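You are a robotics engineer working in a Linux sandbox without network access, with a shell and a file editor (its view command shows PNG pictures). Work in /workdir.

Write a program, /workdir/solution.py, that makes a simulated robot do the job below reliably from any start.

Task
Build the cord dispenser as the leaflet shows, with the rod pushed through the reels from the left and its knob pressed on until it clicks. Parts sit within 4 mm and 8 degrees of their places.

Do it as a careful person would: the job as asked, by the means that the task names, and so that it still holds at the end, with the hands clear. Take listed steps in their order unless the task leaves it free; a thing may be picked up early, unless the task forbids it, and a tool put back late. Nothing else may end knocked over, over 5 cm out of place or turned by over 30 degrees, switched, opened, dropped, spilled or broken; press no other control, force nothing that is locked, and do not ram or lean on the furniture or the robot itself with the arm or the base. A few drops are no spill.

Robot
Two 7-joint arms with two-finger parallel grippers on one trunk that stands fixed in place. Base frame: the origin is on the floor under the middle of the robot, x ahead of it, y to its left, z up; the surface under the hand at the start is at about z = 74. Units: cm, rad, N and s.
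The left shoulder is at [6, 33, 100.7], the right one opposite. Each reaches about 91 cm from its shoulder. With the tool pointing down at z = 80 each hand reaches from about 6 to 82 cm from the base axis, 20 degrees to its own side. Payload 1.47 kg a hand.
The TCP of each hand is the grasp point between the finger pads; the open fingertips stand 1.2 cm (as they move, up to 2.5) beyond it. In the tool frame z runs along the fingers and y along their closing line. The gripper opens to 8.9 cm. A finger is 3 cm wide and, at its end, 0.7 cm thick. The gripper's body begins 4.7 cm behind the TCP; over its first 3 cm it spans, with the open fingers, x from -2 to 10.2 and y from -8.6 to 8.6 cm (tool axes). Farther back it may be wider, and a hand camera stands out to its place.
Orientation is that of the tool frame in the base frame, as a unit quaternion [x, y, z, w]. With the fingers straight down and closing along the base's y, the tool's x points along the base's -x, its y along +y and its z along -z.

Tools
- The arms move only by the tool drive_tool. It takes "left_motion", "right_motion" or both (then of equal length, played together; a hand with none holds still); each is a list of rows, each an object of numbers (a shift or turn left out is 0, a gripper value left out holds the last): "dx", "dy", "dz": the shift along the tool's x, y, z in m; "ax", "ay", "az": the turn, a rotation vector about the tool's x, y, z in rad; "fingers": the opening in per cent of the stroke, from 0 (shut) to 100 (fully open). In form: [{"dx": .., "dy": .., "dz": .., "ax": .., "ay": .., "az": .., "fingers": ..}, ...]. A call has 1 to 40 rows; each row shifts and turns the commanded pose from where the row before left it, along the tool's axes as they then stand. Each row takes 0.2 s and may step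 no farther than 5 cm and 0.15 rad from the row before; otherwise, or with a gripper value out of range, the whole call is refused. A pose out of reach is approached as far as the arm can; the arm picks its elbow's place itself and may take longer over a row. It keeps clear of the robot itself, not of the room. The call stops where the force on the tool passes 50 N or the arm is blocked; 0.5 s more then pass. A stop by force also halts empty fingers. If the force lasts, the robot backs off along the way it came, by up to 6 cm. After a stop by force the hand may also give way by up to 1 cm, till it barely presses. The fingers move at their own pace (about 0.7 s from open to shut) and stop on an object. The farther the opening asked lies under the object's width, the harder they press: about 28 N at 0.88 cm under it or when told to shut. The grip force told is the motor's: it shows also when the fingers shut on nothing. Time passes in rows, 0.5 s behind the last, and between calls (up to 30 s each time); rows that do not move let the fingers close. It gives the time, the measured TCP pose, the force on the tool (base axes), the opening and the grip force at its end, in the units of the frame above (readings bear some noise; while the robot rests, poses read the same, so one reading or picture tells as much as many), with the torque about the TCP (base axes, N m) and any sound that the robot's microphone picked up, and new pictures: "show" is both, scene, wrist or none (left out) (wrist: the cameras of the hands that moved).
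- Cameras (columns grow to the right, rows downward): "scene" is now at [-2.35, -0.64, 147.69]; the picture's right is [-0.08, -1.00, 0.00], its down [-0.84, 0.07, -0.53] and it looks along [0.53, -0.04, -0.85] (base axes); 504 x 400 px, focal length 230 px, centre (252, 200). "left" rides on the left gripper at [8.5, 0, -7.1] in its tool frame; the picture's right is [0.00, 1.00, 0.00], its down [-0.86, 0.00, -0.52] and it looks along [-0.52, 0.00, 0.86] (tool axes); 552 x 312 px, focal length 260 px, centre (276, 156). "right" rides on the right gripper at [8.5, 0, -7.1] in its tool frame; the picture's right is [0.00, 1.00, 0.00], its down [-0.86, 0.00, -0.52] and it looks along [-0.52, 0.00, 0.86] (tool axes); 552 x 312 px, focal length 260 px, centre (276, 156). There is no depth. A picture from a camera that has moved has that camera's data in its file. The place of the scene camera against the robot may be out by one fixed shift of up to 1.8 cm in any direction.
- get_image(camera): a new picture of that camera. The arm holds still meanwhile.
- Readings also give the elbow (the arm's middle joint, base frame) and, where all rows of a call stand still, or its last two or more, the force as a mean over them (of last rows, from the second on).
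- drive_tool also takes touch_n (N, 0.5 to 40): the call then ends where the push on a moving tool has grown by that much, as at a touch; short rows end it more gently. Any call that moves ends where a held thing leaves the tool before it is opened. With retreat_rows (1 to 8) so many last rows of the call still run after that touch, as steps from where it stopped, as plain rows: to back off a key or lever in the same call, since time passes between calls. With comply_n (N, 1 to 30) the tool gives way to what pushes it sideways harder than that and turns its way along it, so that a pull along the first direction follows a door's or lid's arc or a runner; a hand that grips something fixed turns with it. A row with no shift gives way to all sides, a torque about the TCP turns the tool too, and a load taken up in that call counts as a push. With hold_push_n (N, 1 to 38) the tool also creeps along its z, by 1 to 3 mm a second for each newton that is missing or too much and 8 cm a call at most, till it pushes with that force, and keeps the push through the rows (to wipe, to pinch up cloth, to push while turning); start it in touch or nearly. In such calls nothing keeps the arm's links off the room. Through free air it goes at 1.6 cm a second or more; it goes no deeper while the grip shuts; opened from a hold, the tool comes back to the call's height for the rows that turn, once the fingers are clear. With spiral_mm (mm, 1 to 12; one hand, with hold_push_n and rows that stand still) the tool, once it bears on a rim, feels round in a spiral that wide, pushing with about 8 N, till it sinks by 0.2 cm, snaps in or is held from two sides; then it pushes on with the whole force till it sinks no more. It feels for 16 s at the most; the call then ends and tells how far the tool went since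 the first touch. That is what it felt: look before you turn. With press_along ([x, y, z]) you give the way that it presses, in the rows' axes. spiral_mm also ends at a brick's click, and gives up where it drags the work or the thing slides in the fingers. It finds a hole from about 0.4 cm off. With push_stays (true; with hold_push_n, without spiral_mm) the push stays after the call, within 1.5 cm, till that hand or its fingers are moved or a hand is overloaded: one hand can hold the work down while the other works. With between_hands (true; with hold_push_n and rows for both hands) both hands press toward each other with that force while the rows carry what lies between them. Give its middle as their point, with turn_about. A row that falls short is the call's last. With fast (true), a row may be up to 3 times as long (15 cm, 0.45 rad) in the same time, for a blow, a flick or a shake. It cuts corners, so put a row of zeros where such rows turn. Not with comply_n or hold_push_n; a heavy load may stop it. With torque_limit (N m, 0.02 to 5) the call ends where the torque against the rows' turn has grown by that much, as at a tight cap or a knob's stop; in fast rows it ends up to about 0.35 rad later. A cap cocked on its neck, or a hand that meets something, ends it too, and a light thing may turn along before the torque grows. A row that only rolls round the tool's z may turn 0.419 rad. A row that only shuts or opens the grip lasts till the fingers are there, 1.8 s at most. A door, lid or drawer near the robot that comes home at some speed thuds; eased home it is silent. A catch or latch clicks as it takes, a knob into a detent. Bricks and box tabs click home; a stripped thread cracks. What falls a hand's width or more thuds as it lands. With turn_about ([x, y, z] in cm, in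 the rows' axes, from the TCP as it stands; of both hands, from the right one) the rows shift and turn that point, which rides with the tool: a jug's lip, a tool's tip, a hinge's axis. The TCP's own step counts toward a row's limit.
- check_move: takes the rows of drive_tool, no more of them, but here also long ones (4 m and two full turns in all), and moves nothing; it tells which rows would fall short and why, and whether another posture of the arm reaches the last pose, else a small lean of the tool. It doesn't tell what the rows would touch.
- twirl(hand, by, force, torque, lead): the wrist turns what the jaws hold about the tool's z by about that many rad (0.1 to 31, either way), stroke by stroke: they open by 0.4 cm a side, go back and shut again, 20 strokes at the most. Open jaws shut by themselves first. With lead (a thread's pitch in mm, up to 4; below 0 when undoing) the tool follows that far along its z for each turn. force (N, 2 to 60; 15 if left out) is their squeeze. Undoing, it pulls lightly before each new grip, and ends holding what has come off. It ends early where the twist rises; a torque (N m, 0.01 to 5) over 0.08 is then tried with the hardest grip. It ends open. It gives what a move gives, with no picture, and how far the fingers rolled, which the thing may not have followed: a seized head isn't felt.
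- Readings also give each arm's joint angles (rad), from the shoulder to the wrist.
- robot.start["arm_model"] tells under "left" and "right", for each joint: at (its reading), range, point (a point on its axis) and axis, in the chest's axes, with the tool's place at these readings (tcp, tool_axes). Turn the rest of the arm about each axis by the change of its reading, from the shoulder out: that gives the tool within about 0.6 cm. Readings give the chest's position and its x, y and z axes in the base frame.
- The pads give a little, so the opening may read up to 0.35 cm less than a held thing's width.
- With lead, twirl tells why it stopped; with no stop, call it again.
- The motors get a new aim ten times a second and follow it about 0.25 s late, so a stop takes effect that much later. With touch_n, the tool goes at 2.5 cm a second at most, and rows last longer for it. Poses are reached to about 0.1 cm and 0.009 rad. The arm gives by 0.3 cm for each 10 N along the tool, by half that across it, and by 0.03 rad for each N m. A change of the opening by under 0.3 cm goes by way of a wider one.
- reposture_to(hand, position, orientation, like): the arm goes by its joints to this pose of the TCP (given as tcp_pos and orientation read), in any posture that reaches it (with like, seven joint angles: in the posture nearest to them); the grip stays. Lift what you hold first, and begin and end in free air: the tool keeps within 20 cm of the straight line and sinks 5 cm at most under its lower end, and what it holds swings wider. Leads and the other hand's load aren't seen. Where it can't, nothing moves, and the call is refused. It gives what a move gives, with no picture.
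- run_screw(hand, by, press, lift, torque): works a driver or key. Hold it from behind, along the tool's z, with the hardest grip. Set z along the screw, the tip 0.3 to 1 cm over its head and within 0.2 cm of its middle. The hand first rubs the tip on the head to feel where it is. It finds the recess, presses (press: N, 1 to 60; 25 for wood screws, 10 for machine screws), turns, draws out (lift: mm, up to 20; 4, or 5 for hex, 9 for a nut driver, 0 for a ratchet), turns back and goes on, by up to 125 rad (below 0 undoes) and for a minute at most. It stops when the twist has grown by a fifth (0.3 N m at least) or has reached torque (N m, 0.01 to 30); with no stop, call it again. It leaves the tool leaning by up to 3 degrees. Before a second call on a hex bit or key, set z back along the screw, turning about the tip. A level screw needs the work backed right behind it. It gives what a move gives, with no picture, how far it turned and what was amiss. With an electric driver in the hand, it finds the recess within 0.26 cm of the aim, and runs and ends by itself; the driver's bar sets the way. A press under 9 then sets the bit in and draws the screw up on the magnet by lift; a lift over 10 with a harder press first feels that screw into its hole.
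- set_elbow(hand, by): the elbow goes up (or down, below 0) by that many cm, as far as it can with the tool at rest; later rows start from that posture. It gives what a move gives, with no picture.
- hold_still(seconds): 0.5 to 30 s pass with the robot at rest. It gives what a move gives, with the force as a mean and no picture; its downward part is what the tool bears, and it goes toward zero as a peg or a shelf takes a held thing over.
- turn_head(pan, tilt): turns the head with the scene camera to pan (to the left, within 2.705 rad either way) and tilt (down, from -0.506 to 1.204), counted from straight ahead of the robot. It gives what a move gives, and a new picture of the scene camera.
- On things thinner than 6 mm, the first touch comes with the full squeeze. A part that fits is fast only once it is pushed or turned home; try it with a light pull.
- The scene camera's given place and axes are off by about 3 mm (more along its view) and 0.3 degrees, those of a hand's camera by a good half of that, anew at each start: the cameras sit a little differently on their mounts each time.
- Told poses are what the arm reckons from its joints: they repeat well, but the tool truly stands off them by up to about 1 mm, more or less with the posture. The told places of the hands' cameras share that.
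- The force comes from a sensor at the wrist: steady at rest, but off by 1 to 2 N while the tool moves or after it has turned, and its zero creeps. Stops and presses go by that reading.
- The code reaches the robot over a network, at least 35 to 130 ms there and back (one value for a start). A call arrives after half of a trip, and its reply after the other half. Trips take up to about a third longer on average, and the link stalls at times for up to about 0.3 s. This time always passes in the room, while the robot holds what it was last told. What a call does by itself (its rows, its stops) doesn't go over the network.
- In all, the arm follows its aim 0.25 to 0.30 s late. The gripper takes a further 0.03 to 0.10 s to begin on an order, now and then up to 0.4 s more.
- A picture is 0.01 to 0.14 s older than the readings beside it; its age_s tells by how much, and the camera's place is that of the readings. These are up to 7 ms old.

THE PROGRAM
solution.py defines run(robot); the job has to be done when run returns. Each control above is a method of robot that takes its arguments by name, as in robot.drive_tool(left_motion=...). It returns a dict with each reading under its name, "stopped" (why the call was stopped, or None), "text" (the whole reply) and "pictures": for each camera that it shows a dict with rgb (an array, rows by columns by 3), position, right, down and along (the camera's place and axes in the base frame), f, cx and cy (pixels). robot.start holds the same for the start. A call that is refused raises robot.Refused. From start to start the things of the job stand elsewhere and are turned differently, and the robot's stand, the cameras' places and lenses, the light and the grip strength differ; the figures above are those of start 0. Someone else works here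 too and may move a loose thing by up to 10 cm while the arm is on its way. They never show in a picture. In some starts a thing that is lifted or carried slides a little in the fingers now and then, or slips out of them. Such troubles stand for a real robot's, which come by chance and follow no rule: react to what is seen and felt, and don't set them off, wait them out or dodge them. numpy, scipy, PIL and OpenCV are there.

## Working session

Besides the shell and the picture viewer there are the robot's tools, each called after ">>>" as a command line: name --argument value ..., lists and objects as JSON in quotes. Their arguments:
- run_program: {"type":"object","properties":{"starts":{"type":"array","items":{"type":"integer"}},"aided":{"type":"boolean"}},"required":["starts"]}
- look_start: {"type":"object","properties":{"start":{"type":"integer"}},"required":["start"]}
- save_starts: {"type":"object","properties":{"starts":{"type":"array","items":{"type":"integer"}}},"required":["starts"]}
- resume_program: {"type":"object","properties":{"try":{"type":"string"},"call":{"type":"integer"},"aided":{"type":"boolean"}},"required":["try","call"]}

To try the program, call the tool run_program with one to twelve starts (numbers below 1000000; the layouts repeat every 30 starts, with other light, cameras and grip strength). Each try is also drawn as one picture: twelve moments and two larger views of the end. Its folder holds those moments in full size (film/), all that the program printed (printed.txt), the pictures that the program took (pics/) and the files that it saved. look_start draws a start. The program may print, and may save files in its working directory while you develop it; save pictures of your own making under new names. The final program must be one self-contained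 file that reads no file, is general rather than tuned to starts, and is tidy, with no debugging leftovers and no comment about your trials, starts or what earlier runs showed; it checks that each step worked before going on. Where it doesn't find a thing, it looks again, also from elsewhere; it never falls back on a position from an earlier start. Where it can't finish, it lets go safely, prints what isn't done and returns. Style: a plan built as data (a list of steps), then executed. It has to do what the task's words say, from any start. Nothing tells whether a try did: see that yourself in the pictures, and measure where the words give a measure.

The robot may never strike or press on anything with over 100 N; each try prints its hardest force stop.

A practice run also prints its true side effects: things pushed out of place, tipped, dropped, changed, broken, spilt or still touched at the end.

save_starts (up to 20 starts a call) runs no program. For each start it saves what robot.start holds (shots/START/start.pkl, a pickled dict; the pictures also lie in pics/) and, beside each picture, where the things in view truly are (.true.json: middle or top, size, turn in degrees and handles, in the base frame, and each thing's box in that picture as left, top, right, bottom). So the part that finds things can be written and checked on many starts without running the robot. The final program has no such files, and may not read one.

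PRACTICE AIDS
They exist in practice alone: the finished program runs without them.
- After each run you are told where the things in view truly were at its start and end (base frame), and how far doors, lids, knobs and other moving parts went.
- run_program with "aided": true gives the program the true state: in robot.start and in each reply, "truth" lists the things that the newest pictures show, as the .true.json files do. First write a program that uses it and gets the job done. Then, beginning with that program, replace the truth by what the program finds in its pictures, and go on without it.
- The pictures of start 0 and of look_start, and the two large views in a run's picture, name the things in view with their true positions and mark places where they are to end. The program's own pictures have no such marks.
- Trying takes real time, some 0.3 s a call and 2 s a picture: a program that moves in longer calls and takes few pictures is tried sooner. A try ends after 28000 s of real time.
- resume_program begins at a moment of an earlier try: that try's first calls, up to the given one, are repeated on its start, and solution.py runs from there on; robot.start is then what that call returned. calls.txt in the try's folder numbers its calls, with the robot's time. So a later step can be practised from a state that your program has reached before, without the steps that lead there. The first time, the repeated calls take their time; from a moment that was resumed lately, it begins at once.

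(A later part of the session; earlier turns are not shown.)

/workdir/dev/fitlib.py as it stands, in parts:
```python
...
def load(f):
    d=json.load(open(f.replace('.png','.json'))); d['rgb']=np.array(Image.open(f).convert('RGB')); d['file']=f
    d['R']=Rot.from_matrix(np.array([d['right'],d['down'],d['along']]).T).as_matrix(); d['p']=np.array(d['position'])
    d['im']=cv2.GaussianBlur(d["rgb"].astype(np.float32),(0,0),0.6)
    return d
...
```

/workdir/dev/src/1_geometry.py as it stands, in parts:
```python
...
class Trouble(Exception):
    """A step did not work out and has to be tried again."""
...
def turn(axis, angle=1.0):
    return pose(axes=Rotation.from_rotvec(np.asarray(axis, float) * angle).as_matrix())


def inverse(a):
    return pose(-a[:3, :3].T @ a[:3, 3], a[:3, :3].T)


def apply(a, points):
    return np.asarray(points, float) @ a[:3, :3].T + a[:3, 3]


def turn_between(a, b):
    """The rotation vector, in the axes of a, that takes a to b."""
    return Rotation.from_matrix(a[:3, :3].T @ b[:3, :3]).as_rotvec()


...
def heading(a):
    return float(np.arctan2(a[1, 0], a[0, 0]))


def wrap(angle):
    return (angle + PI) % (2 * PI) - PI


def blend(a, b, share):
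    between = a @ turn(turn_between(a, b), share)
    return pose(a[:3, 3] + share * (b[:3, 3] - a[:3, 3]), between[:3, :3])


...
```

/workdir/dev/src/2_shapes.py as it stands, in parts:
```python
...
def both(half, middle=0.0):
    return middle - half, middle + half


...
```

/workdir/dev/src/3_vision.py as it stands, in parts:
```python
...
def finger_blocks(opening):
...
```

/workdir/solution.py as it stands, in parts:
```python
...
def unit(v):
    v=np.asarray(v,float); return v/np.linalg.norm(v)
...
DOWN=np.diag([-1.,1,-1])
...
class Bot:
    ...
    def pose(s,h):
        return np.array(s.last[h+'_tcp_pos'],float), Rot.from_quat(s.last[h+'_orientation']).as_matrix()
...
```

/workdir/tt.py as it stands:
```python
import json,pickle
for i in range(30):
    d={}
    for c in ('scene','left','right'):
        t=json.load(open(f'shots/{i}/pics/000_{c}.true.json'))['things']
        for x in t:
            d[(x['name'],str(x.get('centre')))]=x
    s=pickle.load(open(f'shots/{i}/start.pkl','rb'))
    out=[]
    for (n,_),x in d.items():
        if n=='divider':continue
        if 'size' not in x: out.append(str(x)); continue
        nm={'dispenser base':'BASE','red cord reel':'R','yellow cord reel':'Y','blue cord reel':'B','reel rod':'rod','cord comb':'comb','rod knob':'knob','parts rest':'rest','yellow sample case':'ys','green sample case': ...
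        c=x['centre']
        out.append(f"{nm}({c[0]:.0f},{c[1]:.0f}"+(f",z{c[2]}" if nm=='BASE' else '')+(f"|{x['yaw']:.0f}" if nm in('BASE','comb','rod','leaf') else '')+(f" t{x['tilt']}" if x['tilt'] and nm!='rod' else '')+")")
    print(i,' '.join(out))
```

```bash
cd /workdir && cat dev/src/3_vision.py dev/t_vis.py dev/base.py dev/mont.py
```

```text
# ---------------------------------------------------------------- pictures

CAMERA_MOUNT = pose((8.5, 0, -7.056), Rotation.from_rotvec((-0.4258, -0.4258, 1.5277)).as_matrix())

# Hue range in degrees and the saturation from which a pixel counts half.
COLOURS = {"wood": (22, 38, 0.28), "brown": (8, 34, 0.24), "red": (-18, 10, 0.36), "yellow": (38, 60, 0.45),
           "green": (105, 155, 0.28), "teal": (163, 200, 0.24), "blue": (208, 240, 0.28), "print": (-30, 330, 0.36)}

ON_TABLE = np.array([3, 3, 0.1, 0.003, 0.003, 0.5])
LOOSE = np.array([1, 1, 1, 0.25, 0.25, 0.25])
IN_FINGERS = np.array([0.6, 0.02, 0.6, 0.004, 0.2, 0.004])


def fingertip(opening):
    """How far the fingertips stand beyond the TCP."""
    return float(np.interp(opening, (0, 1.8, 3.6, 5.3, 6.2, 7.1, 8, 8.9), (2.45, 2.5, 2.43, 2.24, 2.06, 1.83, 1.55, 1.2)))


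def finger_blocks(opening):
    tip, half, blocks = fingertip(opening), opening / 2, []
    for s in (1, -1):
        blocks.append(box(both(1.5), (half * s, (half + 0.75) * s), (tip - 5.2, tip)))
        blocks.append(box(both(0.9), (half * s + 0.1 * s, (half + 1.4) * s), (tip - 5.5, tip - 2.3)))
        blocks.append(Block([(x, y * s, z) for x in both(1.9) for y, z in (
            (half + 0.3, tip - 4.9), (half + 1.9, tip - 4.9), (half + 4.1, tip - 7), (half + 4.1, -10), (0.3, -10))]))
    return blocks


class View:
    """A picture with its camera's pose and the solids (pose, blocks) that stand in front of things."""

    def __init__(self, picture, camera, screens=()):
        self.rgb = np.asarray(picture["rgb"])
        self.camera, self.eye, self.screens = camera, camera[:3, 3], list(screens)
        self.focal, self.centre = picture["f"], np.array([picture["cx"], picture["cy"]]) - 0.5
        self.height, self.width = self.rgb.shape[:2]
        self.smooth = cv2.GaussianBlur(self.rgb.astype(np.float32), (0, 0), 0.6)
        self.open = self.uncovered(self.screens)
        top, low = self.smooth.max(2), self.smooth.min(2)
        grey = self.smooth[(top - low < 0.35 * top) & (top > 45) & (top < 245) & self.open]
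        if len(grey) < 500:
            grey = np.full((1, 3), 128.0)
        self.level = float(np.median(grey))
        tint = np.median(grey / grey.mean(1, keepdims=True), axis=0).astype(np.float32)
        self.hsv = cv2.cvtColor(self.smooth / tint, cv2.COLOR_RGB2HSV)
        self.masks = {}

    def project(self, points):
        local = (points - self.eye) @ self.camera[:3, :3]
        return local[:, :2] / np.maximum(local[:, 2:], 0.5) * self.focal + self.centre

    def on_level(self, pixels, z):
        """Where the rays through these pixels meet the height z."""
        rays = np.c_[(np.atleast_2d(pixels) - self.centre) / self.focal, np.ones(len(np.atleast_2d(pixels)))]
        rays = rays @ self.camera[:3, :3].T
        return self.eye + rays * (z - self.eye[2]) / np.minimum(rays[:, 2:], -0.02)

    def within(self, pixels, margin=2):
        return ((pixels >= margin) & (pixels < np.array([self.width, self.height]) - 1 - margin)).all(1)

    def draw(self, place, corner_sets, scale=1.0):
        canvas = np.zeros((int(self.height * scale), int(self.width * scale)), np.uint8)
        for corners in corner_sets:
            points = apply(place, corners)
            if ((points - self.eye) @ self.camera[:3, 2]).max() > 1:
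                pixels = ((self.project(points) + 0.5) * scale - 0.5) * 8
                cv2.fillConvexPoly(canvas, cv2.convexHull(np.round(pixels).astype(np.int32)), 1, shift=3)
        return canvas

    def uncovered(self, solids):
        covered = np.zeros((self.height, self.width), np.uint8)
        for place, blocks in solids:
            covered |= self.draw(place, [block.corners for block in blocks])
        return cv2.dilate(covered, np.ones((3, 3), np.uint8)) == 0

    def mask(self, colour):
        """How much each pixel is of this colour, from 0 to 1."""
        if colour not in self.masks:
            low, high, strength = COLOURS[colour]
            hue, saturation, value = np.moveaxis(self.hsv, 2, 0)
            hue = (hue + 30) % 360 - 30
            self.masks[colour] = (np.clip(np.minimum(hue - low, high - hue) / 4 + 0.5, 0, 1)
                                  * np.clip((saturation - strength) / 0.16 + 0.5, 0, 1)
                                  * np.clip((value - 8) / 10, 0, 1)).astype(np.float32)
        return self.masks[colour]

    def edge_offsets(self, pixels, normals, reach):
        """Along each normal: the offset of the likeliest edge within reach, and its strength."""
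        steps = np.arange(-reach - 1, reach + 1.01, 0.5)
        profile = 0
        for aside in (-1, 0, 1):
            at = pixels + aside * normals[:, ::-1] * (1, -1)
            grid = (at[:, None] + steps[None, :, None] * normals[:, None]).astype(np.float32)
            profile = profile + cv2.remap(self.smooth, grid[..., 0], grid[..., 1], cv2.INTER_LINEAR,
                                          borderMode=cv2.BORDER_REPLICATE) / 3
        slope = np.linalg.norm(profile[:, 2:] - profile[:, :-2], axis=2) * 110 / self.level
        steps = steps[1:-1]
        peak = (slope[:, 1:-1] >= slope[:, :-2]) & (slope[:, 1:-1] >= slope[:, 2:])
        best = (peak * np.sqrt(slope[:, 1:-1]) * np.exp(-0.5 * (steps[1:-1] / reach) ** 2)).argmax(1) + 1
        rows = np.arange(len(slope))
        a, b, c = (slope[rows, best + k] for k in (-1, 0, 1))
        offsets = steps[best] + 0.5 * np.clip(0.5 * (a - c) / np.minimum(a - 2 * b + c, -1e-6), -1, 1)
        return offsets, peak[rows, best - 1] * np.clip((b - 2.5) / 9, 0, 1)


def hidden(points, eye, solids, skin):
    out = np.zeros(len(points), bool)
    for place, blocks in solids:
        back = inverse(place)
        local, local_eye = apply(back, points), apply(back, eye)
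        for block in blocks:
            out |= block.hides(local, local_eye, skin)
    return out


def visible_edges(shape, place, view, others):
    """Rows of point and tangent, in the shape's frame, of the edges that the view shows."""
    rows = shape.outline(apply(inverse(place), view.eye))
    points = apply(place, rows[:, :3])
    keep = view.within(view.project(points)) & ((points - view.eye) @ view.camera[:3, 2] > 2)
    rows, points = rows[keep], points[keep]
    return rows[~(hidden(points, view.eye, [(place, shape.blocks)], 0.05)
                  | hidden(points, view.eye, list(others) + view.screens, -0.03))]


def edge_matches(rows, place, view, reach):
    points = apply(place, rows[:, :3])
    pixels = view.project(points)
    along = view.project(points + 0.01 * rows[:, 3:] @ place[:3, :3].T) - pixels
    normals = along[:, ::-1] * (-1, 1) / (np.linalg.norm(along, axis=1, keepdims=True) + 1e-12)
    offsets, strength = view.edge_offsets(pixels, normals, reach)
    return pixels + offsets[:, None] * normals, normals, offsets, strength


def refine(shape, place, views, spread, axes=np.eye(3), others=(), reaches=(5, 3, 2, 1.5), anchor=None):
    """Moves the shape onto the views' edges. spread tells how far it may shift and turn along axes from anchor."""
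    anchor = place if anchor is None else anchor
    for reach in reaches:
        matches = []
        for view in views:
            rows = visible_edges(shape, place, view, others)
            if len(rows) > 5:
                matches.append((view, rows[:, :3]) + edge_matches(rows, place, view, reach))
        for _ in range(3):
            middle = apply(place, shape.middle)
            drift = np.r_[(middle - apply(anchor, shape.middle)) @ axes,
                          anchor[:3, :3] @ turn_between(anchor, place) @ axes]
            normal, gradient = np.diag(spread ** -2.0), drift / spread ** 2
            for view, local, targets, normals, _, strength in matches:
                points = apply(place, local)
                seen = (points - view.eye) @ view.camera[:3, :3]
                residual = ((view.project(points) - targets) * normals).sum(1)
                push = np.c_[normals, -(normals * seen[:, :2]).sum(1) / seen[:, 2]] * view.focal / seen[:, 2:]
                push = push @ view.camera[:3, :3].T
                jacobian = np.hstack([push @ axes, np.cross(points - middle, push) @ axes])
                weight = strength / (1 + (residual / max(0.5, reach / 3)) ** 2) * min(1, 60 / len(points)) / 0.3
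                normal = normal + jacobian.T @ (jacobian * weight[:, None])
                gradient = gradient + jacobian.T @ (weight * residual)
            step = -np.linalg.solve(normal, gradient)
            place = pose(middle + axes @ step[:3]) @ turn(axes @ step[3:]) @ pose(-middle) @ place
    return place


def agreement(shape, place, view, others=()):
    """From 0 to 1: how well edges and colour in the view bear the shape out. None if too little of it shows."""
    rows = visible_edges(shape, place, view, others)
    if len(rows) < 0.12 * len(shape.edges):
        return None
    _, _, offsets, strength = edge_matches(rows, place, view, 3)
    edges = np.mean(strength / (1 + offsets ** 4))
    depth = np.linalg.norm(apply(place, shape.middle) - view.eye)
    in_front = [(p, [b for b in blocks if np.linalg.norm(apply(p, b.middle) - view.eye) < depth]) for p, blocks in others]
    area = (view.draw(place, shape.paint) > 0) & view.open & view.uncovered(in_front)
    if area.sum() < 25:
        return None
    return float(edges * min(1.0, view.mask(shape.colour)[area].mean() / 0.55))


def outline_votes(shape, place, view, evidence, scale, reach):
    """Slides the shape's outline over the colour evidence: the best score and the place that gives it."""
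    inside = view.draw(place, shape.paint, scale)
    if inside.sum() < 6:
        return -1.0, place
    x, y, w, h = cv2.boundingRect(inside)
    rim = max(2, int(0.12 * np.sqrt(inside.sum())))
    inside = np.pad(inside[y:y + h, x:x + w], rim)
    band = cv2.dilate(inside, np.ones((2 * rim + 1,) * 2, np.uint8)) - inside
    template = (inside / inside.sum() - 0.6 * band / band.sum()).astype(np.float32)
    pad = reach + rim
    window = cv2.copyMakeBorder(evidence, pad, pad, pad, pad, cv2.BORDER_CONSTANT)[y:y + h + 2 * pad, x:x + w + 2 * pad]
    _, score, _, best = cv2.minMaxLoc(cv2.matchTemplate(window, template, cv2.TM_CCORR))
    middle = apply(place, shape.middle)
    moved = view.on_level(view.project(middle[None]) + (np.array(best) - reach) / scale, middle[2])[0]
    return score, pose(moved - middle) @ place


def colour_spots(shape, view, mask):
    """The middles of the patches of a mask that are large enough for the shape and lie over the table."""
    count, _, stats, centres = cv2.connectedComponentsWithStats((mask > 0.5).astype(np.uint8))
    spots = []
    for area, centre in zip(stats[1:, cv2.CC_STAT_AREA], centres[1:]):
        spot = view.on_level(centre, TABLE + 1.5)[0]
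        size = area * (np.linalg.norm(spot - view.eye) / view.focal) ** 2
        if size > min(0.35 * shape.radius ** 2, 6) and all(a < v < b for v, (a, b) in zip(spot, TABLE_AREA)):
            spots.append((size, spot))
    return [spot for _, spot in sorted(spots, key=lambda item: -item[0])]


def candidates(shape, view, stances, others=(), near=None, radius=14, keep=4):
    """Rough poses of a shape on the table, from the patches of its colour that no other thing explains."""
    free = view.open & view.uncovered(others)
    mask = view.mask(shape.colour) * free
    spots = [s for s in colour_spots(shape, view, mask) if near is None or np.hypot(*(s - near)[:2]) < radius][:7]
    scale = 0.5 if shape.radius > 5 else 1.0
    evidence = cv2.resize(np.where(free, mask, 0.3).astype(np.float32), None, fx=scale, fy=scale, interpolation=cv2.INTER_AREA)
    found = []
    for spot, (stance, period) in itertools.product(spots, stances):
        reach = int(min(0.6 * shape.radius, 5) * view.focal / np.linalg.norm(spot - view.eye) * scale) + 1
        paint_middle = np.vstack(shape.paint).mean(0)
        for yaw in np.arange(0, period, PI / 18) if period else [0]:
            place = turn(Z, yaw) @ stance
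            place = shift(*(spot - apply(place, paint_middle))[:2], TABLE) @ place
            found.append(outline_votes(shape, place, view, evidence, scale, reach))
    chosen = []
    for score, place in sorted(found, key=lambda item: -item[0]):
        if score > 0.15 and len(chosen) < keep and all(
                gap(place, p) > 2 or np.linalg.norm(turn_between(place, p)) > 0.45 for p in chosen):
            chosen.append(place)
    return chosen


def finger_edges(opening):
    """The edges that the fingers show against the background."""
    half, tip, rows = opening / 2, fingertip(opening) - 0.15, []
    for s in (1, -1):
        rows += [line((1.5, (half + 0.25) * s, tip), (1.5, (half + 0.68) * s, tip), 0.09),
                 line((1.5, (half + 0.765) * s, tip - 0.15), (1.5, (half + 0.765) * s, tip - 2), 0.13),
                 line((1.1, half * s, tip), (-1.2, half * s, tip), 0.16),
                 line((-1.443, half * s, tip - 0.3), (-1.443, half * s, tip - 2.8), 0.17),
                 line((0.8, (half + 1.386) * s, tip - 2.6), (0.8, (half + 1.386) * s, tip - 4.4), 0.15)]
    return np.vstack(rows)


def camera_on_fingers(pictures, opening):
    """The camera's true pose in the tool frame, from pictures of the open fingers, and how well they fit."""
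    fingers = Shape(None, cones=[(-9, 0.1, -8.9, 0.1)], marks=[finger_edges(opening)])
    fingers.middle = CAMERA_MOUNT[:3, 3]
    views = [View(picture, CAMERA_MOUNT) for picture in pictures]
    place = refine(fingers, UPRIGHT, views, np.array([0.4, 0.4, 0.4, 0.003, 0.003, 0.003]),
                   reaches=(12, 9, 6, 4, 3, 2, 1.5))
    fits = [edge_matches(fingers.edges, place, view, 3)[2:] for view in views]
    return inverse(place) @ CAMERA_MOUNT, float(np.mean([s / (1 + o ** 4) for o, s in fits]))

import sys,json,pickle,time
exec(''.join(open(f'/workdir/dev/src/{f}.py').read() for f in ('1_geometry','2_shapes','3_vision')))
np.set_printoptions(precision=2,suppress=True,linewidth=170)
NM={'base':'dispenser base','comb':'cord comb','red reel':'red cord reel','yellow reel':'yellow cord reel','blue reel':'blue cord reel','knob':'rod knob','rest':'parts rest','yellow case':'yellow sample case'}
for i in map(int,sys.argv[1:]):
    s=pickle.load(open(f'/workdir/shots/{i}/start.pkl','rb'))
    for h in ('left','right'):
        t0=time.time(); pic=s['pictures'][h]; m,q=camera_on_fingers([pic],s[h+'_opening'])
        tool=pose(s[h+'_tcp_pos'],Rotation.from_quat(s[h+'_orientation']).as_matrix())
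        v=View(pic,tool@m,[(tool,finger_blocks(s[h+'_opening']))])
        T={t['name']:t for t in json.load(open(f'/workdir/shots/{i}/pics/000_{h}.true.json'))['things']}
        out=f'{i} {h} cal {q:.2f}'
        for n,tn in NM.items():
            sh=SHAPES[n]; R=[]
            for c in candidates(sh,v,sh.stances[:1]):
                p=refine(sh,c,[v],ON_TABLE); R.append((agreement(sh,p,v) or 0,p))
            R.sort(key=lambda r:-r[0])
            good=lambda p: tn in T and np.hypot(*(p[:2,3]-T[tn]['centre'][:2]))<.8 and (n not in('base','comb','rest') or abs(wrap((heading(p)-np.radians(T[tn]['yaw']))*(1 if n=='base' else 2)))<.1)
            g=max([a for a,p in R if good(p)],default=0); b=max([a for a,p in R if not good(p)],default=0)
            out+=f' | {n[:4]} '+(f'{g:.2f}' if tn in T else ' -- ')+f'/{b:.2f}'
        print(out,f'{time.time()-t0:.0f}s')
import numpy as np, cv2, pickle
from scipy.spatial.transform import Rotation as Rot

def unit(v):
    v=np.asarray(v,float); return v/np.linalg.norm(v)
def Rz(a): return Rot.from_euler('z',a).as_matrix()
def Ry(a): return Rot.from_euler('y',a).as_matrix()
def Rx(a): return Rot.from_euler('x',a).as_matrix()
DOWN=np.diag([-1.,1,-1])
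CAM_P=np.array([8.5,0,-7.1]); CAM_A=unit([-0.515,0,0.857])
class Bot:
    def __init__(s,robot):
        s.r=robot; s.last=robot.start; s.n=0
    def pose(s,h):
        return np.array(s.last[h+'_tcp_pos'],float), Rot.from_quat(s.last[h+'_orientation']).as_matrix()
    def rows(s,h,p1,R1,step=4.5,turn=0.14,fingers=None,start=None):
        p0,R0=start or s.pose(h)
        rv=Rot.from_matrix(R0.T@R1).as_rotvec()
        n=int(max(1,np.ceil(np.linalg.norm(p1-p0)/step),np.ceil(np.linalg.norm(rv)/turn)))
        out=[]
        for i in range(n):
            R=R0@Rot.from_rotvec(rv*i/n).as_matrix()
            d=R.T@(p1-p0)/n/100
            r=dict(dx=d[0],dy=d[1],dz=d[2],ax=rv[0]/n,ay=rv[1]/n,az=rv[2]/n)
            r={k:float(v) for k,v in r.items()}
            if fingers is not None: r['fingers']=float(fingers)
            out.append(r)
        return out
    def drive(s,h,rows,**k):
        s.last=s.r.drive_tool(**{h+'_motion':rows},**k)
        return s.last
    def go(s,h,p,R,step=4.5,turn=0.14,fingers=None,**k):
        p=np.asarray(p,float)
        rows=s.rows(h,p,R,step,turn,fingers)
        while len(rows)>40:
            s.drive(h,rows[:40]); rows=rows[40:]
        r=s.drive(h,rows,**k)
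        q,Q=s.pose(h)
        print(h,'go',p.round(2),'err',(q-p).round(2),round(np.degrees(Rot.from_matrix(R.T@Q).magnitude()),2),r['stopped'],'F',r[h+'_force'],'open',r[h+'_opening'],r[h+'_joint angles'],'t',r['time_s'])
        return r
    def look(s,h,target,R,dist,**k):
        p=np.asarray(target,float)-R@CAM_A*dist-R@CAM_P
        return s.go(h,p,R,show='wrist',**k)
def thing(tr,name):
    tr=tr['things'] if isinstance(tr,dict) else tr
    return [t for t in tr if t['name']==name]

def rodr(a,t):
    K=np.array([[0,-a[2],a[1]],[a[2],0,-a[0]],[-a[1],a[0],0]])
    return np.eye(3)+np.sin(t)*K+(1-np.cos(t))*K@K
class Kin:
    def __init__(s,start,h):
        m=start['arm_model'][h]; C=np.array(start['chest axes']).T; c=np.array(start['chest position'])
        s.q0=np.array(m['at']); s.lim=np.array(m['range']); s.P=np.array(m['point'])@C.T+c
        s.A=np.array([unit(a) for a in m['axis']])@C.T
        s.tcp=C@m['tcp']+c; s.R=Rot.from_matrix(C@np.array(m['tool_axes']).T).as_matrix(); s.side=1 if h=='left' else -1
    def fk(s,q):
        R=np.eye(3); t=np.zeros(3); P=[];A=[]
        for p,a,d in zip(s.P,s.A,q-s.q0):
            P.append(R@p+t); A.append(R@a)
            Q=rodr(a,d); t=t+R@(p-Q@p); R=R@Q
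        return R@s.tcp+t,R@s.R,np.array(P),np.array(A)
    def ik(s,p,R,q,pull=0.3,it=60):
        q=np.array(q,float)
        for i in range(it):
            x,X,P,A=s.fk(q)
            e=np.r_[(p-x)/30,Rot.from_matrix(R@X.T).as_rotvec()]
            J=np.vstack([np.cross(A,x-P).T/30,A.T])
            Ji=J.T@np.linalg.inv(J@J.T+1e-3*np.eye(6))
            g=np.zeros(7); g[2]=-q[2]*pull*(i<it-10)
            d=Ji@e+(np.eye(7)-Ji@J)@g
            q=np.clip(q+d*min(1,0.4/max(1e-9,abs(d).max())),s.lim[:,0]+.05,s.lim[:,1]-.05)
        return q,np.linalg.norm(e)
def seed(k,p,yaw):
    az=np.arctan2(p[1]-33*k.side,p[0]-6)
    return np.array([-k.side*az,0,0,2.2,0,1.0,0])
def posture(k,p,R):
    q=seed(k,p,0); x,X,_,_=k.fk(q)
    best=None
    for q7 in (-2,0,2):
        q[6]=q7
        a,e=k.ik(p,R,q)
        c=e*100+np.abs(a[[2,4]]).sum()+0.2*abs(a[6])
        if best is None or c<best[0]: best=(c,a,e)
    return best[1],best[2]
def repost(b,h,p,R):
    k=Kin(b.r.start,h); p=np.asarray(p,float)
    q,e=posture(k,p,R)
    b.last=b.r.reposture_to(hand=h,position=[float(x) for x in p],orientation=[float(x) for x in Rot.from_matrix(R).as_quat()],like=[float(x) for x in q])
    print(h,'reposture',q.round(2),round(e,4),b.last[h+'_joint angles'],b.last['stopped'],b.last['time_s'])
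import sys
from PIL import Image
# mont.py out cols scale rot files...
out,cols,sc,rot=sys.argv[1],int(sys.argv[2]),float(sys.argv[3]),int(sys.argv[4])
ims=[Image.open(f).convert('RGB').rotate(rot,expand=True) for f in sys.argv[5:]]
ims=[i.resize((int(i.width*sc),int(i.height*sc)),Image.LANCZOS) for i in ims]
w=max(i.width for i in ims);h=max(i.height for i in ims)
W=Image.new('RGB',(w*cols,h*((len(ims)+cols-1)//cols)))
for j,im in enumerate(ims): W.paste(im,((j%cols)*w,(j//cols)*h))
W.save(out)
```

```bash
cd /workdir && python tt.py 2>/dev/null | cut -c1-260; cat shots/0/pics/000_scene.true.json | head -c 3500; ls runs/007_start18 runs/007_start18/pics | head -60
```

```text
0 BASE(54,-3,z77.1|90) R(34,-36) Y(44,-21) B(38,-11) rod(48,23|-3) comb(30,1|109) knob(56,-22) rest(44,22) ys(45,-42) gs(57,-50) leaf(78,3|-84)
1 BASE(53,0,z77.1|-48) R(38,-19) Y(63,-17) B(53,-18) rod(48,24|-39) comb(33,-2|-79) knob(64,-24) rest(44,25) ys(50,-42)
2 BASE(57,5,z77.1|25) R(44,-26) Y(69,-18) B(46,-9) rod(49,24|-27) comb(60,-15|-70) knob(62,-33) rest(46,25) ys(55,-38) {'name': 'brown mailer left inner wall', 'centre': [53.7, -48.6, 74.1], 'handles': [[53.7, -46.2, 74.1]], 'moves': 'turns', 'axis': [1.0, 0.0
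3 BASE(44,-3,z77.1|-92) R(39,-28) Y(58,-18) B(36,-18) rod(45,21|2) comb(31,20|-95) knob(50,-20) rest(41,20) ys(45,-38) leaf(76,7|-87) gs(57,-44) {'name': 'brown mailer left inner wall', 'centre': [43.7, -48.6, 74.1], 'handles': [[43.7, -46.2, 74.1]], 'moves': 
4 BASE(47,4,z77.1|-95) R(40,-29) Y(51,-17) B(42,-18) rod(46,24|-17) comb(34,-3|70) knob(54,-30) rest(42,24) leaf(69,-2|-99) ys(40,-42)
5 BASE(40,2,z77.1|-165) R(49,-26) Y(59,3) B(41,-12) rod(49,21|-31) comb(58,-13|-174) knob(56,-29) rest(45,22) ys(45,-42) leaf(77,-4|-89)
6 BASE(47,13,z77.1|-69) R(29,-14) Y(51,-8) B(37,-8) rod(46,33|-31) comb(33,5|80) knob(52,-19) rest(42,34) leaf(71,16|-90) ys(40,-32) gs(52,-40)
7 BASE(51,1,z77.1|-160) R(37,-35) Y(60,-17) B(40,-18) rod(58,26|17) comb(39,19|-72) knob(53,-16) rest(55,24) leaf(80,-9|-76) ys(50,-42)
8 BASE(67,3,z77.1|-92) R(54,-34) Y(76,-15) B(67,-24) rod(62,24|-21) comb(50,-13|-169) knob(57,-19) ys(60,-42) rest(58,24) {'name': 'brown mailer left inner wall', 'centre': [58.7, -53.6, 74.1], 'handles': [[58.7, -51.2, 74.1]], 'moves': 'turns', 'axis': [1.0, 
9 BASE(54,4,z77.1|5) R(47,-12) Y(63,-19) B(37,-11) rod(62,28|15) comb(43,18|88) knob(54,-26) rest(59,26) ys(50,-42) leaf(81,3|-98)
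10 BASE(45,2,z77.1|62) R(48,-34) Y(42,-13) B(28,-14) rod(36,28|28) comb(28,5|123) knob(48,-21) rest(34,25) ys(40,-42) leaf(72,0|-98) gs(52,-50)
11 BASE(53,4,z77.1|-162) R(38,-27) Y(59,-18) B(44,-11) rod(54,26|-1) comb(35,-13|108) knob(47,-18) rest(51,24) ys(50,-42) leaf(80,4|-79)
12 BASE(38,2,z77.1|93) R(35,-29) Y(50,-22) B(39,-14) rod(42,21|-1) comb(27,-16|-64) knob(42,-27) rest(38,20) leaf(70,-2|-84) ys(40,-42) gs(52,-50)
13 BASE(60,-3,z77.1|-79) R(51,-34) Y(60,-18) B(40,-12) rod(47,26|5) comb(49,8|83) knob(68,-26) rest(43,24) ys(50,-42)
14 BASE(41,4,z77.1|-88) R(26,-28) Y(41,-19) B(29,-18) rod(54,28|-2) comb(28,9|-60) knob(39,-28) ys(40,-42) rest(50,27) leaf(71,-3|-82) gs(52,-50) {'name': 'brown mailer left inner wall', 'centre': [38.7, -53.6, 74.1], 'handles': [[38.7, -51.2, 74.1]], 'moves':
15 BASE(50,1,z77.1|-84) R(43,-33) Y(61,-17) B(48,-20) rod(64,28|6) comb(62,4|98) knob(56,-26) rest(60,26) ys(50,-42)
16 BASE(46,-3,z77.1|101) R(41,-24) Y(50,-18) B(40,-33) rod(46,28|14) comb(30,-3|-39) knob(48,-25) rest(43,26) leaf(65,-10|-89) ys(40,-42)
17 BASE(48,10,z77.1|-18) R(44,-24) Y(52,-4) B(37,-8) rod(43,30|10) comb(32,4|57) knob(51,-27) rest(40,28) ys(45,-38) leaf(75,-1|-92)
18 BASE(52,6,z77.1|-103) R(35,-19) Y(53,-15) B(36,-6) rod(41,32|21) comb(35,6|35) knob(42,-15) rest(38,29) ys(45,-38) leaf(78,5|-98)
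19 BASE(45,-8,z77.1|-166) R(34,-34) Y(46,-26) B(26,-10) rod(51,20|-31) comb(33,5|-16) knob(54,-24) ys(40,-42) gs(52,-50) leaf(70,-11|-92) rest(48,20) {'name': 'brown mailer left inner wall', 'centre': [38.7, -53.6, 74.1], 'handles': [[38.7, -51.3, 74.1]], 'mov
20 BASE(53,6,z77.1|82) R(36,-18) Y(57,-9) B(35,-8) rod(46,37|3) comb(39,18|-72) knob(46,-13) rest(42,36) ys(45,-32) leaf(74,-2|-87) gs(57,-40) {'name': 'brown mailer left inner wall', 'centre': [43.7, -43.6, 74.1], 'handles': [[43.7, -41.3, 74.1]], 'moves': 't
21 BASE(58,3,z77.1|-102) R(55,-35) Y(72,-14) B(62,-14) rod(60,25|-16) comb(53,-18|78) knob(55,-28) rest(56,25)
22 BASE(47,4,z77.1|-94) R(39,-28) Y(65,-18) B(34,-4) rod(55,24|2) comb(36,27|-155) knob(57,-33) rest(52,23) leaf(73,12|-103) ys(45,-42)
23 BASE(48,2,z77.1|23) R(48,-33) Y(63,-25) B(52,-17) rod(51,26|5) comb(34,-9|-78) knob(59,-36) rest(47,25) leaf(71,2|-89)
24 BASE(50,9,z77.1|-83) R(43,-16) Y(58,-15) B(41,-6) rod(61,36|28) comb(38,22|103) knob(44,-25) ys(50,-32) rest(58,33) gs(62,-40) {'name': 'brown mailer left inner wall', 'centre': [48.7, -43.6, 74.1], 'handles': [[48.7, -41.3, 74.1]], 'moves': 'turns', 'axis'
25 BASE(58,-6,z77.1|9) R(36,-31) Y(58,-23) B(40,-9) rod(55,28|20) comb(49,7|20) knob(67,-29) rest(52,26) ys(50,-42)
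26 BASE(48,-3,z77.1|-13) R(43,-35) Y(48,-17) B(31,-16) rod(43,21|-23) comb(28,4|141) knob(56,-16) rest(39,22) ys(40,-42) leaf(72,-3|-98) gs(52,-50)
27 BASE(45,1,z77.1|-93) R(32,-25) Y(53,-16) B(42,-16) rod(45,32|-7) comb(29,6|75) knob(53,-26) rest(41,31) leaf(65,13|-96) ys(40,-38) gs(52,-44)
28 BASE(41,2,z77.1|78) R(46,-29) Y(44,-20) B(32,-22) rod(36,26|10) comb(40,-10|178) knob(38,-15) rest(32,24) ys(40,-42) leaf(73,-3|-76)
29 BASE(45,-0,z77.1|-90) R(47,-33) Y(51,-16) B(32,-24) rod(39,24|-10) comb(29,-10|-67) knob(44,-18) rest(35,23) leaf(73,4|-98) ys(40,-42)
{"time_s": 0.0, "things": [{"name": "dispenser base", "centre": [53.6, -3.4, 77.1], "size": [17.0, 11.3, 6.2], "yaw": 90.0, "tilt": 0, "foot_top_z": [74.0, 80.2], "box": [229, 164, 274, 193]}, {"name": "divider", "centre": [42.1, 25.4, 76.6], "size": [0.8, 5.7, 3.7], "yaw": -93.0, "tilt": 0, "foot_top_z": [74.8, 78.5], "box": [169, 197, 177, 216]}, {"name": "divider", "centre": [41.7, 18.4, 76.6], "size": [0.8, 5.7, 3.7], "yaw": -93.0, "tilt": 0, "foot_top_z": [74.8, 78.5], "box": [190, 197, 196, 216]}, {"name": "red cord reel", "centre": [34.4, -35.7, 75.5], "size": [5.6, 5.6, 3.0], "yaw": -68.0, "tilt": 0, "foot_top_z": [74.0, 77.0], "box": [337, 206, 356, 224]}, {"name": "yellow cord reel", "centre": [44.5, -20.8, 75.5], "size": [5.6, 5.6, 3.0], "yaw": -84.0, "tilt": 0, "foot_top_z": [74.0, 77.0], "box": [291, 186, 308, 203]}, {"name": "blue cord reel", "centre": [37.7, -11.2, 75.5], "size": [5.6, 5.6, 3.0], "yaw": -90.0, "tilt": 0, "foot_top_z": [74.0, 77.0], "box": [268, 203, 284, 221]}, {"name": "reel rod", "centre": [48.0, 22.7, 76.7], "size": [2.2, 2.2, 17.8], "yaw": -3.0, "tilt": 90, "foot_top_z": [75.4, 77.9], "box": [157, 190, 206, 196]}, {"name": "cord comb", "centre": [30.4, 0.9, 75.5], "size": [14.8,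 1.6, 3.0], "yaw": 109.0, "tilt": 0, "foot_top_z": [74.0, 77.0], "box": [222, 223, 264, 245]}, {"name": "rod knob", "centre": [55.9, -22.0, 75.1], "size": [2.2, 2.2, 2.2], "yaw": -111.0, "tilt": 0, "foot_top_z": [74.0, 76.2], "box": [294, 168, 300, 175]}, {"name": "parts rest", "centre": [44.2, 21.8, 75.4], "size": [15.0, 11.0, 2.8], "yaw": -93.0, "tilt": 0, "foot_top_z": [74.0, 76.8], "box": [162, 190, 207, 218]}, {"name": "yellow sample case", "centre": [45.0, -42.5, 74.8], "size": [7.6, 4.6, 1.7], "yaw": -6.0, "tilt": 0, "foot_top_z": [74.0, 75.7], "box": [346, 181, 364, 200]}, {"name": "green sample case", "centre": [57.0, -49.5, 74.8], "size": [7.6, 4.6, 1.7], "yaw": 5.0, "tilt": 0, "foot_top_z": [74.0, 75.7], "box": [353, 157, 372, 174]}, {"name": "leaflet", "centre": [78.2, 2.7, 87.3], "size": [42.0, 19.3, 26.5], "yaw": -84.0, "tilt": 0, "foot_top_z": [74.0, 100.5], "box": [169, 67, 284, 160]}]}runs/007_start18:
calls.txt
film
film.png
log.pkl
pics
printed.txt
solution.py

runs/007_start18/pics:
000_left.json
000_left.png
000_right.json
000_right.png
000_scene.json
000_scene.png
004_left.json
004_left.png
005_left.json
005_left.png
006_left.json
006_left.png
008_left.json
008_left.png
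009_left.json
009_left.png
010_left.json
010_left.png
011_left.json
011_left.png
013_left.json
013_left.png
014_left.json
014_left.png
015_left.json
015_left.png
066_left.json
066_left.png
074_left.json
074_left.png
```

View /workdir/start0/pics/000_scene.png

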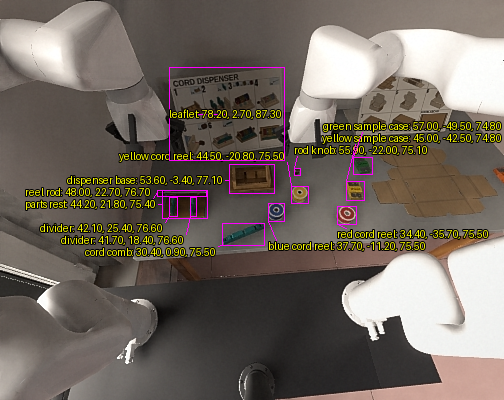

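```bash
cd /workdir && cat > dev/src/4_arms.py <<'EOF'


# ---------------------------------------------------------------- arms

STROKE = 8.88
HAND_BLOCKS = [box((2, 10.3), both(4.6), (-11, -4.7)), box(both(3.9), both(5.5), (-16, -9)),
               box(both(5), both(5), (-32, -16))]


def hand_blocks(opening):
    return finger_blocks(opening) + HAND_BLOCKS


class Arm:
    """One arm: its joints, its latest readings, the pose that it aims at and its camera's mount."""

    def __init__(self, name, start):
        model = start["arm_model"][name]
        chest = pose(start["chest position"], Rotation.from_matrix(np.transpose(start["chest axes"])).as_matrix())
        self.name, self.side = name, 1 if name == "left" else -1
        self.zero, self.limits = np.array(model["at"]), np.array(model["range"])
        self.points = apply(chest, model["point"])
        self.axes = np.array([unit(axis) for axis in model["axis"]]) @ chest[:3, :3].T
        self.home = chest @ pose(model["tcp"], Rotation.from_matrix(np.transpose(model["tool_axes"])).as_matrix())
        self.mount = CAMERA_MOUNT
        self.read(start)
        self.aim = self.tool

    def read(self, reply):
        self.tool = pose(reply[self.name + "_tcp_pos"], Rotation.from_quat(reply[self.name + "_orientation"]).as_matrix())
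        self.opening = reply[self.name + "_opening"]
        self.force = np.array(reply[self.name + "_force"])
        self.joints = np.array(reply[self.name + "_joint angles"])

    def chain(self, joints):
        """The tool's pose, and each joint's point and axis."""
        link, points, axes = np.eye(4), [], []
        for point, axis, angle in zip(self.points, self.axes, joints - self.zero):
            points.append(apply(link, point))
            axes.append(link[:3, :3] @ axis)
            spin = cv2.Rodrigues(axis * angle)[0]
            link = link @ pose(point - spin @ point, spin)
        return link @ self.home, np.array(points), np.array(axes)

    def solve_from(self, goal, joints):
        for step in range(45):
            tool, points, axes = self.chain(joints)
            error = np.r_[(goal[:3, 3] - tool[:3, 3]) / 30, tool[:3, :3] @ turn_between(tool, goal)]
            jacobian = np.vstack([np.cross(axes, tool[:3, 3] - points).T / 30, axes.T])
            solver = jacobian.T @ np.linalg.inv(jacobian @ jacobian.T + 1e-3 * np.eye(6))
            upright = -0.4 * joints[2] * np.eye(7)[2] * (step < 35)
            change = solver @ error + upright - solver @ jacobian @ upright
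            if np.abs(change).max() < 2e-3:
                break
            joints = np.clip(joints + change * min(1, 0.5 / np.abs(change).max()),
                             self.limits[:, 0] + 0.15, self.limits[:, 1] - 0.15)
        return joints if np.linalg.norm(error) < 0.01 else None

    def solve(self, goal):
        """Joint angles that reach the pose with the elbow up, or None."""
        reach = goal[:3, 3] - 27 * goal[:3, 2] - self.points[1]
        swing = np.arctan2(reach[1], reach[0])
        roll = wrap(heading(goal @ DOWN) - swing - PI)
        for last in (-roll, 0, 2, -2):
            joints = self.solve_from(goal, np.array([-self.side * swing, 0, 0, 2.2, 0, 1.0, last]))
            if joints is not None and abs(joints[2]) < 0.5:
                return joints
        return None


def path_through(start, waypoints, step, spin):
    path = [start]
    for goal in waypoints:
        first = path[-1]
        count = int(np.ceil(max(gap(first, goal) / step, np.linalg.norm(turn_between(first, goal)) / spin, 1e-3)))
        path += [blend(first, goal, (k + 1) / count) for k in range(count)]
    return path


def row_between(a, b, opening=None):
    values = np.r_[apply(inverse(a), b[:3, 3]) / 100, turn_between(a, b)]
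    row = {key: float(value) for key, value in zip(("dx", "dy", "dz", "ax", "ay", "az"), values)}
    if opening is not None:
        row["fingers"] = float(np.clip(100 * opening / STROKE, 0, 100))
    return row


def nearest_on(path, point):
    fine = path_through(path[0], path[1:], 0.02, 0.02) if len(path) < 3 else path
    return min(fine, key=lambda place: np.linalg.norm(place[:3, 3] - point))


class Body:
    """The robot's controls, with poses in place of rows."""

    def __init__(self, robot):
        self.robot = robot
        self.left, self.right = self.arms = Arm("left", robot.start), Arm("right", robot.start)

    def other(self, arm):
        return self.right if arm is self.left else self.left

    def call(self, control, **arguments):
        try:
            reply = getattr(self.robot, control)(**arguments)
        except self.robot.Refused as refusal:
            raise Trouble(f"the robot refused {control}: {refusal}")
        for arm in self.arms:
            arm.read(reply)
        return reply

    def drive(self, arm, waypoints, step=4.0, opening=None, still=0, **options):
        """Moves the tool in straight lines through the waypoints and gives the last reply."""
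        path = path_through(arm.aim, waypoints, step, 0.14)
        path += path[-1:] * still
        while True:
            part, path = path[:41], path[40:]
            rows = [row_between(a, b, opening) for a, b in zip(part, part[1:])]
            reply = self.call("drive_tool", **{arm.name + "_motion": rows}, **options)
            arm.aim = arm.tool if reply["stopped"] else self.held_to_readings(arm, part[-1])
            if reply["stopped"] or len(path) < 2:
                return reply

    @staticmethod
    def held_to_readings(arm, aim):
        """The tool comes to rest within half a millimetre of its aim, so a larger gap corrects the aim."""
        offset = np.clip(aim[:3, 3] - arm.tool[:3, 3], -0.06, 0.06)
        twist = np.clip(turn_between(arm.tool, aim), -0.006, 0.006)
        return pose(offset) @ arm.tool @ turn(twist)

    def move(self, arm, *waypoints, **options):
        """A move through free air, which has to arrive."""
        reply = self.drive(arm, waypoints, **options)
        if reply["stopped"] or gap(arm.tool, waypoints[-1]) > 1 or np.linalg.norm(turn_between(arm.tool, waypoints[-1])) > 0.06:
            raise Trouble(f"the {arm.name} hand did not get through ({reply['stopped'] or 'out of reach'})")
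        return reply

    def set_fingers(self, arm, opening):
        return self.drive(arm, [arm.aim], opening=opening, still=1)
EOF
cat > dev/build.sh <<'EOF'
#!/bin/bash
# build.sh [extra files...]
cd /workdir && cat dev/src/*.py "$@" > solution.py && python -c "import ast;ast.parse(open('/workdir/solution.py').read())" && wc -l solution.py
EOF
chmod +x dev/build.sh
cat > /tmp/t.py <<'EOF'
import pickle,glob,time
exec(''.join(open(f).read() for f in sorted(glob.glob('/workdir/dev/src/[1-4]*.py'))))
np.set_printoptions(precision=2,suppress=True,linewidth=170)
s=pickle.load(open('/workdir/shots/0/start.pkl','rb'))
print(s.keys()); print(s['arm_model']['left']['range'])
for h in ('left','right'):
    a=Arm(h,s); print(a.chain(a.joints)[1])
    for yaw in range(0,360,45):
        for p in ((45,0,80),(30,25*a.side,80)):
            t=time.time(); g=pose(p)@turn(Z,np.radians(yaw))@DOWN; q=a.solve(g); print(h,yaw,p,q,None if q is None else a.chain(q)[1][3],round(time.time()-t,3))
EOF
python /tmp/t.py
```

```text
dict_keys(['stopped', 'text', 'time_s', 'left_tcp_pos', 'left_orientation', 'left_force', 'left_ft_torque', 'left_opening', 'left_grasp_force', 'left_joint angles', 'left_elbow', 'right_tcp_pos', 'right_orientation', 'right_force', 'right_ft_torque', 'right_opening', 'right_grasp_force', 'right_joint angles', 'right_elbow', 'chest position', 'chest axes', 'head pan, tilt', 'pictures', 'arm_model'])
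[[-3.05433, 3.05433], [-2.02458, 2.05949], [-3.05433, 3.05433], [-0.05236, 3.15905], [-3.05433, 3.05433], [-1.65806, 3.10669], [-3.05433, 3.05433]]
[[  5.97  32.99 100.69]
 [  5.97  32.99 100.69]
 [ -2.5   39.53 127.97]
 [  2.08  37.76 129.82]
 [ 34.36  23.96 130.73]
 [ 34.36  23.96 130.73]
 [ 41.26  20.83 121.01]]
left 0 (45, 0, 80) [ 0.69  0.38  0.01  2.07 -0.01  0.69 -2.44] [ 17.97  23.   126.03] 0.015
left 0 (30, 25, 80) [ 0.33 -0.41 -0.01  3.   -0.01  0.56 -2.82] [ -0.63  35.31 129.63] 0.015
left 45 (45, 0, 80) [ 0.69  0.38  0.01  2.07 -0.01  0.69 -1.65] [ 17.97  23.   126.03] 0.013
left 45 (30, 25, 80) [ 0.33 -0.41 -0.01  3.   -0.01  0.56 -2.03] [ -0.63  35.32 129.63] 0.014
left 90 (45, 0, 80) [ 0.69  0.38  0.01  2.07 -0.01  0.69 -0.86] [ 17.97  22.99 126.03] 0.004
left 90 (30, 25, 80) [ 0.33 -0.41 -0.01  3.   -0.01  0.56 -1.24] [ -0.63  35.32 129.63] 0.005
left 135 (45, 0, 80) [ 0.7   0.37  0.    2.07 -0.    0.69 -0.08] [ 17.89  22.95 126.06] 0.001
left 135 (30, 25, 80) [ 0.33 -0.41 -0.01  3.   -0.01  0.56 -0.46] [ -0.62  35.32 129.63] 0.003
left 180 (45, 0, 80) [ 0.71  0.38 -0.01  2.07  0.01  0.69  0.7 ] [ 17.84  22.83 126.03] 0.003
left 180 (30, 25, 80) [ 0.31 -0.41  0.01  3.    0.01  0.56  0.31] [ -0.7   35.08 129.63] 0.002
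left 225 (45, 0, 80) [ 0.71  0.38 -0.01  2.07  0.01  0.69  1.48] [ 17.83  22.82 126.03] 0.005
left 225 (30, 25, 80) [ 0.31 -0.41  0.01  3.    0.01  0.56  1.1 ] [ -0.7   35.09 129.63] 0.005
left 270 (45, 0, 80) [ 0.71  0.38 -0.01  2.07  0.01  0.69  2.27] [ 17.83  22.82 126.03] 0.013
left 270 (30, 25, 80) [ 0.31 -0.41  0.01  3.    0.01  0.56  1.89] [ -0.71  35.08 129.63] 0.014
left 315 (45, 0, 80) None None 0.037
left 315 (30, 25, 80) [ 0.31 -0.41  0.01  3.    0.01  0.56  2.67] [ -0.71  35.09 129.63] 0.014
[[  5.99 -33.01 100.69]
 [  5.99 -33.01 100.69]
 [  4.33 -45.33 127.22]
 [  8.76 -42.89 128.63]
 [ 37.12 -22.37 125.81]
 [ 37.12 -22.37 125.81]
 [ 42.92 -17.41 116.14]]
right 0 (45, 0, 80) [ 0.7   0.37 -0.    2.07  0.    0.69 -2.44] [ 17.88 -22.94 126.05] 0.001
right 0 (30, -25, 80) [ 0.32 -0.41 -0.    3.   -0.    0.56 -2.82] [ -0.66 -35.22 129.62] 0.001
right 45 (45, 0, 80) None None 0.04
right 45 (30, -25, 80) [ 0.32 -0.41 -0.    3.   -0.    0.56  2.68] [ -0.66 -35.22 129.62] 0.001
right 90 (45, 0, 80) [ 0.7   0.37 -0.    2.07 -0.    0.69  2.27] [ 17.88 -22.94 126.05] 0.001
right 90 (30, -25, 80) [ 0.32 -0.42 -0.    3.   -0.    0.56  1.89] [ -0.67 -35.22 129.62] 0.001
right 135 (45, 0, 80) [ 0.7   0.37 -0.    2.07 -0.    0.69  1.49] [ 17.88 -22.94 126.06] 0.001
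right 135 (30, -25, 80) [ 0.32 -0.42 -0.    3.   -0.    0.56  1.11] [ -0.67 -35.22 129.62] 0.001
right 180 (45, 0, 80) [ 0.7   0.37 -0.    2.07  0.    0.69  0.7 ] [ 17.88 -22.94 126.06] 0.001
right 180 (30, -25, 80) [ 0.32 -0.42 -0.    3.   -0.    0.56  0.32] [ -0.67 -35.22 129.62] 0.001
right 225 (45, 0, 80) [ 0.7   0.37 -0.    2.07  0.    0.69 -0.08] [ 17.88 -22.94 126.06] 0.001
right 225 (30, -25, 80) [ 0.32 -0.42 -0.    3.   -0.    0.56 -0.46] [ -0.67 -35.22 129.62] 0.001
right 270 (45, 0, 80) [ 0.7   0.37 -0.    2.07  0.    0.69 -0.87] [ 17.88 -22.94 126.05] 0.002
right 270 (30, -25, 80) [ 0.32 -0.41 -0.    3.   -0.    0.56 -1.25] [ -0.66 -35.22 129.62] 0.001
right 315 (45, 0, 80) [ 0.7   0.37 -0.    2.07  0.    0.69 -1.65] [ 17.88 -22.94 126.05] 0.001
right 315 (30, -25, 80) [ 0.32 -0.41 -0.    3.   -0.    0.56 -2.03] [ -0.66 -35.22 129.62] 0.001
```

```bash
cd /workdir && python - <<'EOF'
import re
p='dev/src/4_arms.py'; s=open(p).read()
s=s.replace("for last in (-roll, 0, 2, -2):","for last in (self.side * roll, 2, -2):")
s=s.replace("self.limits[:, 0] + 0.15, self.limits[:, 1] - 0.15)","self.limits[:, 0] + 0.1, self.limits[:, 1] - 0.1)")
s=re.sub(r"def nearest_on.*?\n\n\nclass Body","class Body",s,flags=re.S)
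open(p,'w').write(s)
EOF
cat > dev/x_survey.py <<'EOF'

import pickle
def route(arm, goal):
    q = arm.solve(goal)
    n = 12
    return [pose(blend(arm.aim, goal, s)[:3, 3], arm.chain(arm.joints + s * (q - arm.joints))[0][:3, :3]) for s in np.arange(1, n) / n] + [goal]

def run(robot):
    np.set_printoptions(precision=2, suppress=True, linewidth=170)
    b = Body(robot); log = [dict(robot.start)]
    def go(arm, goal, **k):
        r = b.drive(arm, [goal], still=1, **k)
        print(arm.name, 'err', arm.tool[:3, 3] - goal[:3, 3], turn_between(goal, arm.tool) * 57.3, r['stopped'], arm.joints, r[arm.name + '_elbow'], r['time_s'])
        log.append(dict(r))
    for arm in b.arms:
        go(arm, pose((46, 17 if arm.side > 0 else -21, 101)) @ DOWN @ turn(Y, 0.54), show='wrist')
    go(b.left, pose((42, 8, 102)) @ DOWN @ turn(Y, 1.0), show='wrist')
    for arm in b.arms:
        go(arm, pose((36, 33 * arm.side, 98)) @ DOWN)
    log.append(dict(b.call('turn_head', pan=0.0, tilt=0.8)))
    log.append(dict(b.call('turn_head', pan=1.0, tilt=0.6)))
    pickle.dump(log, open('log.pkl', 'wb'))
EOF
dev/build.sh dev/x_survey.py
```

```text
669 solution.py
```

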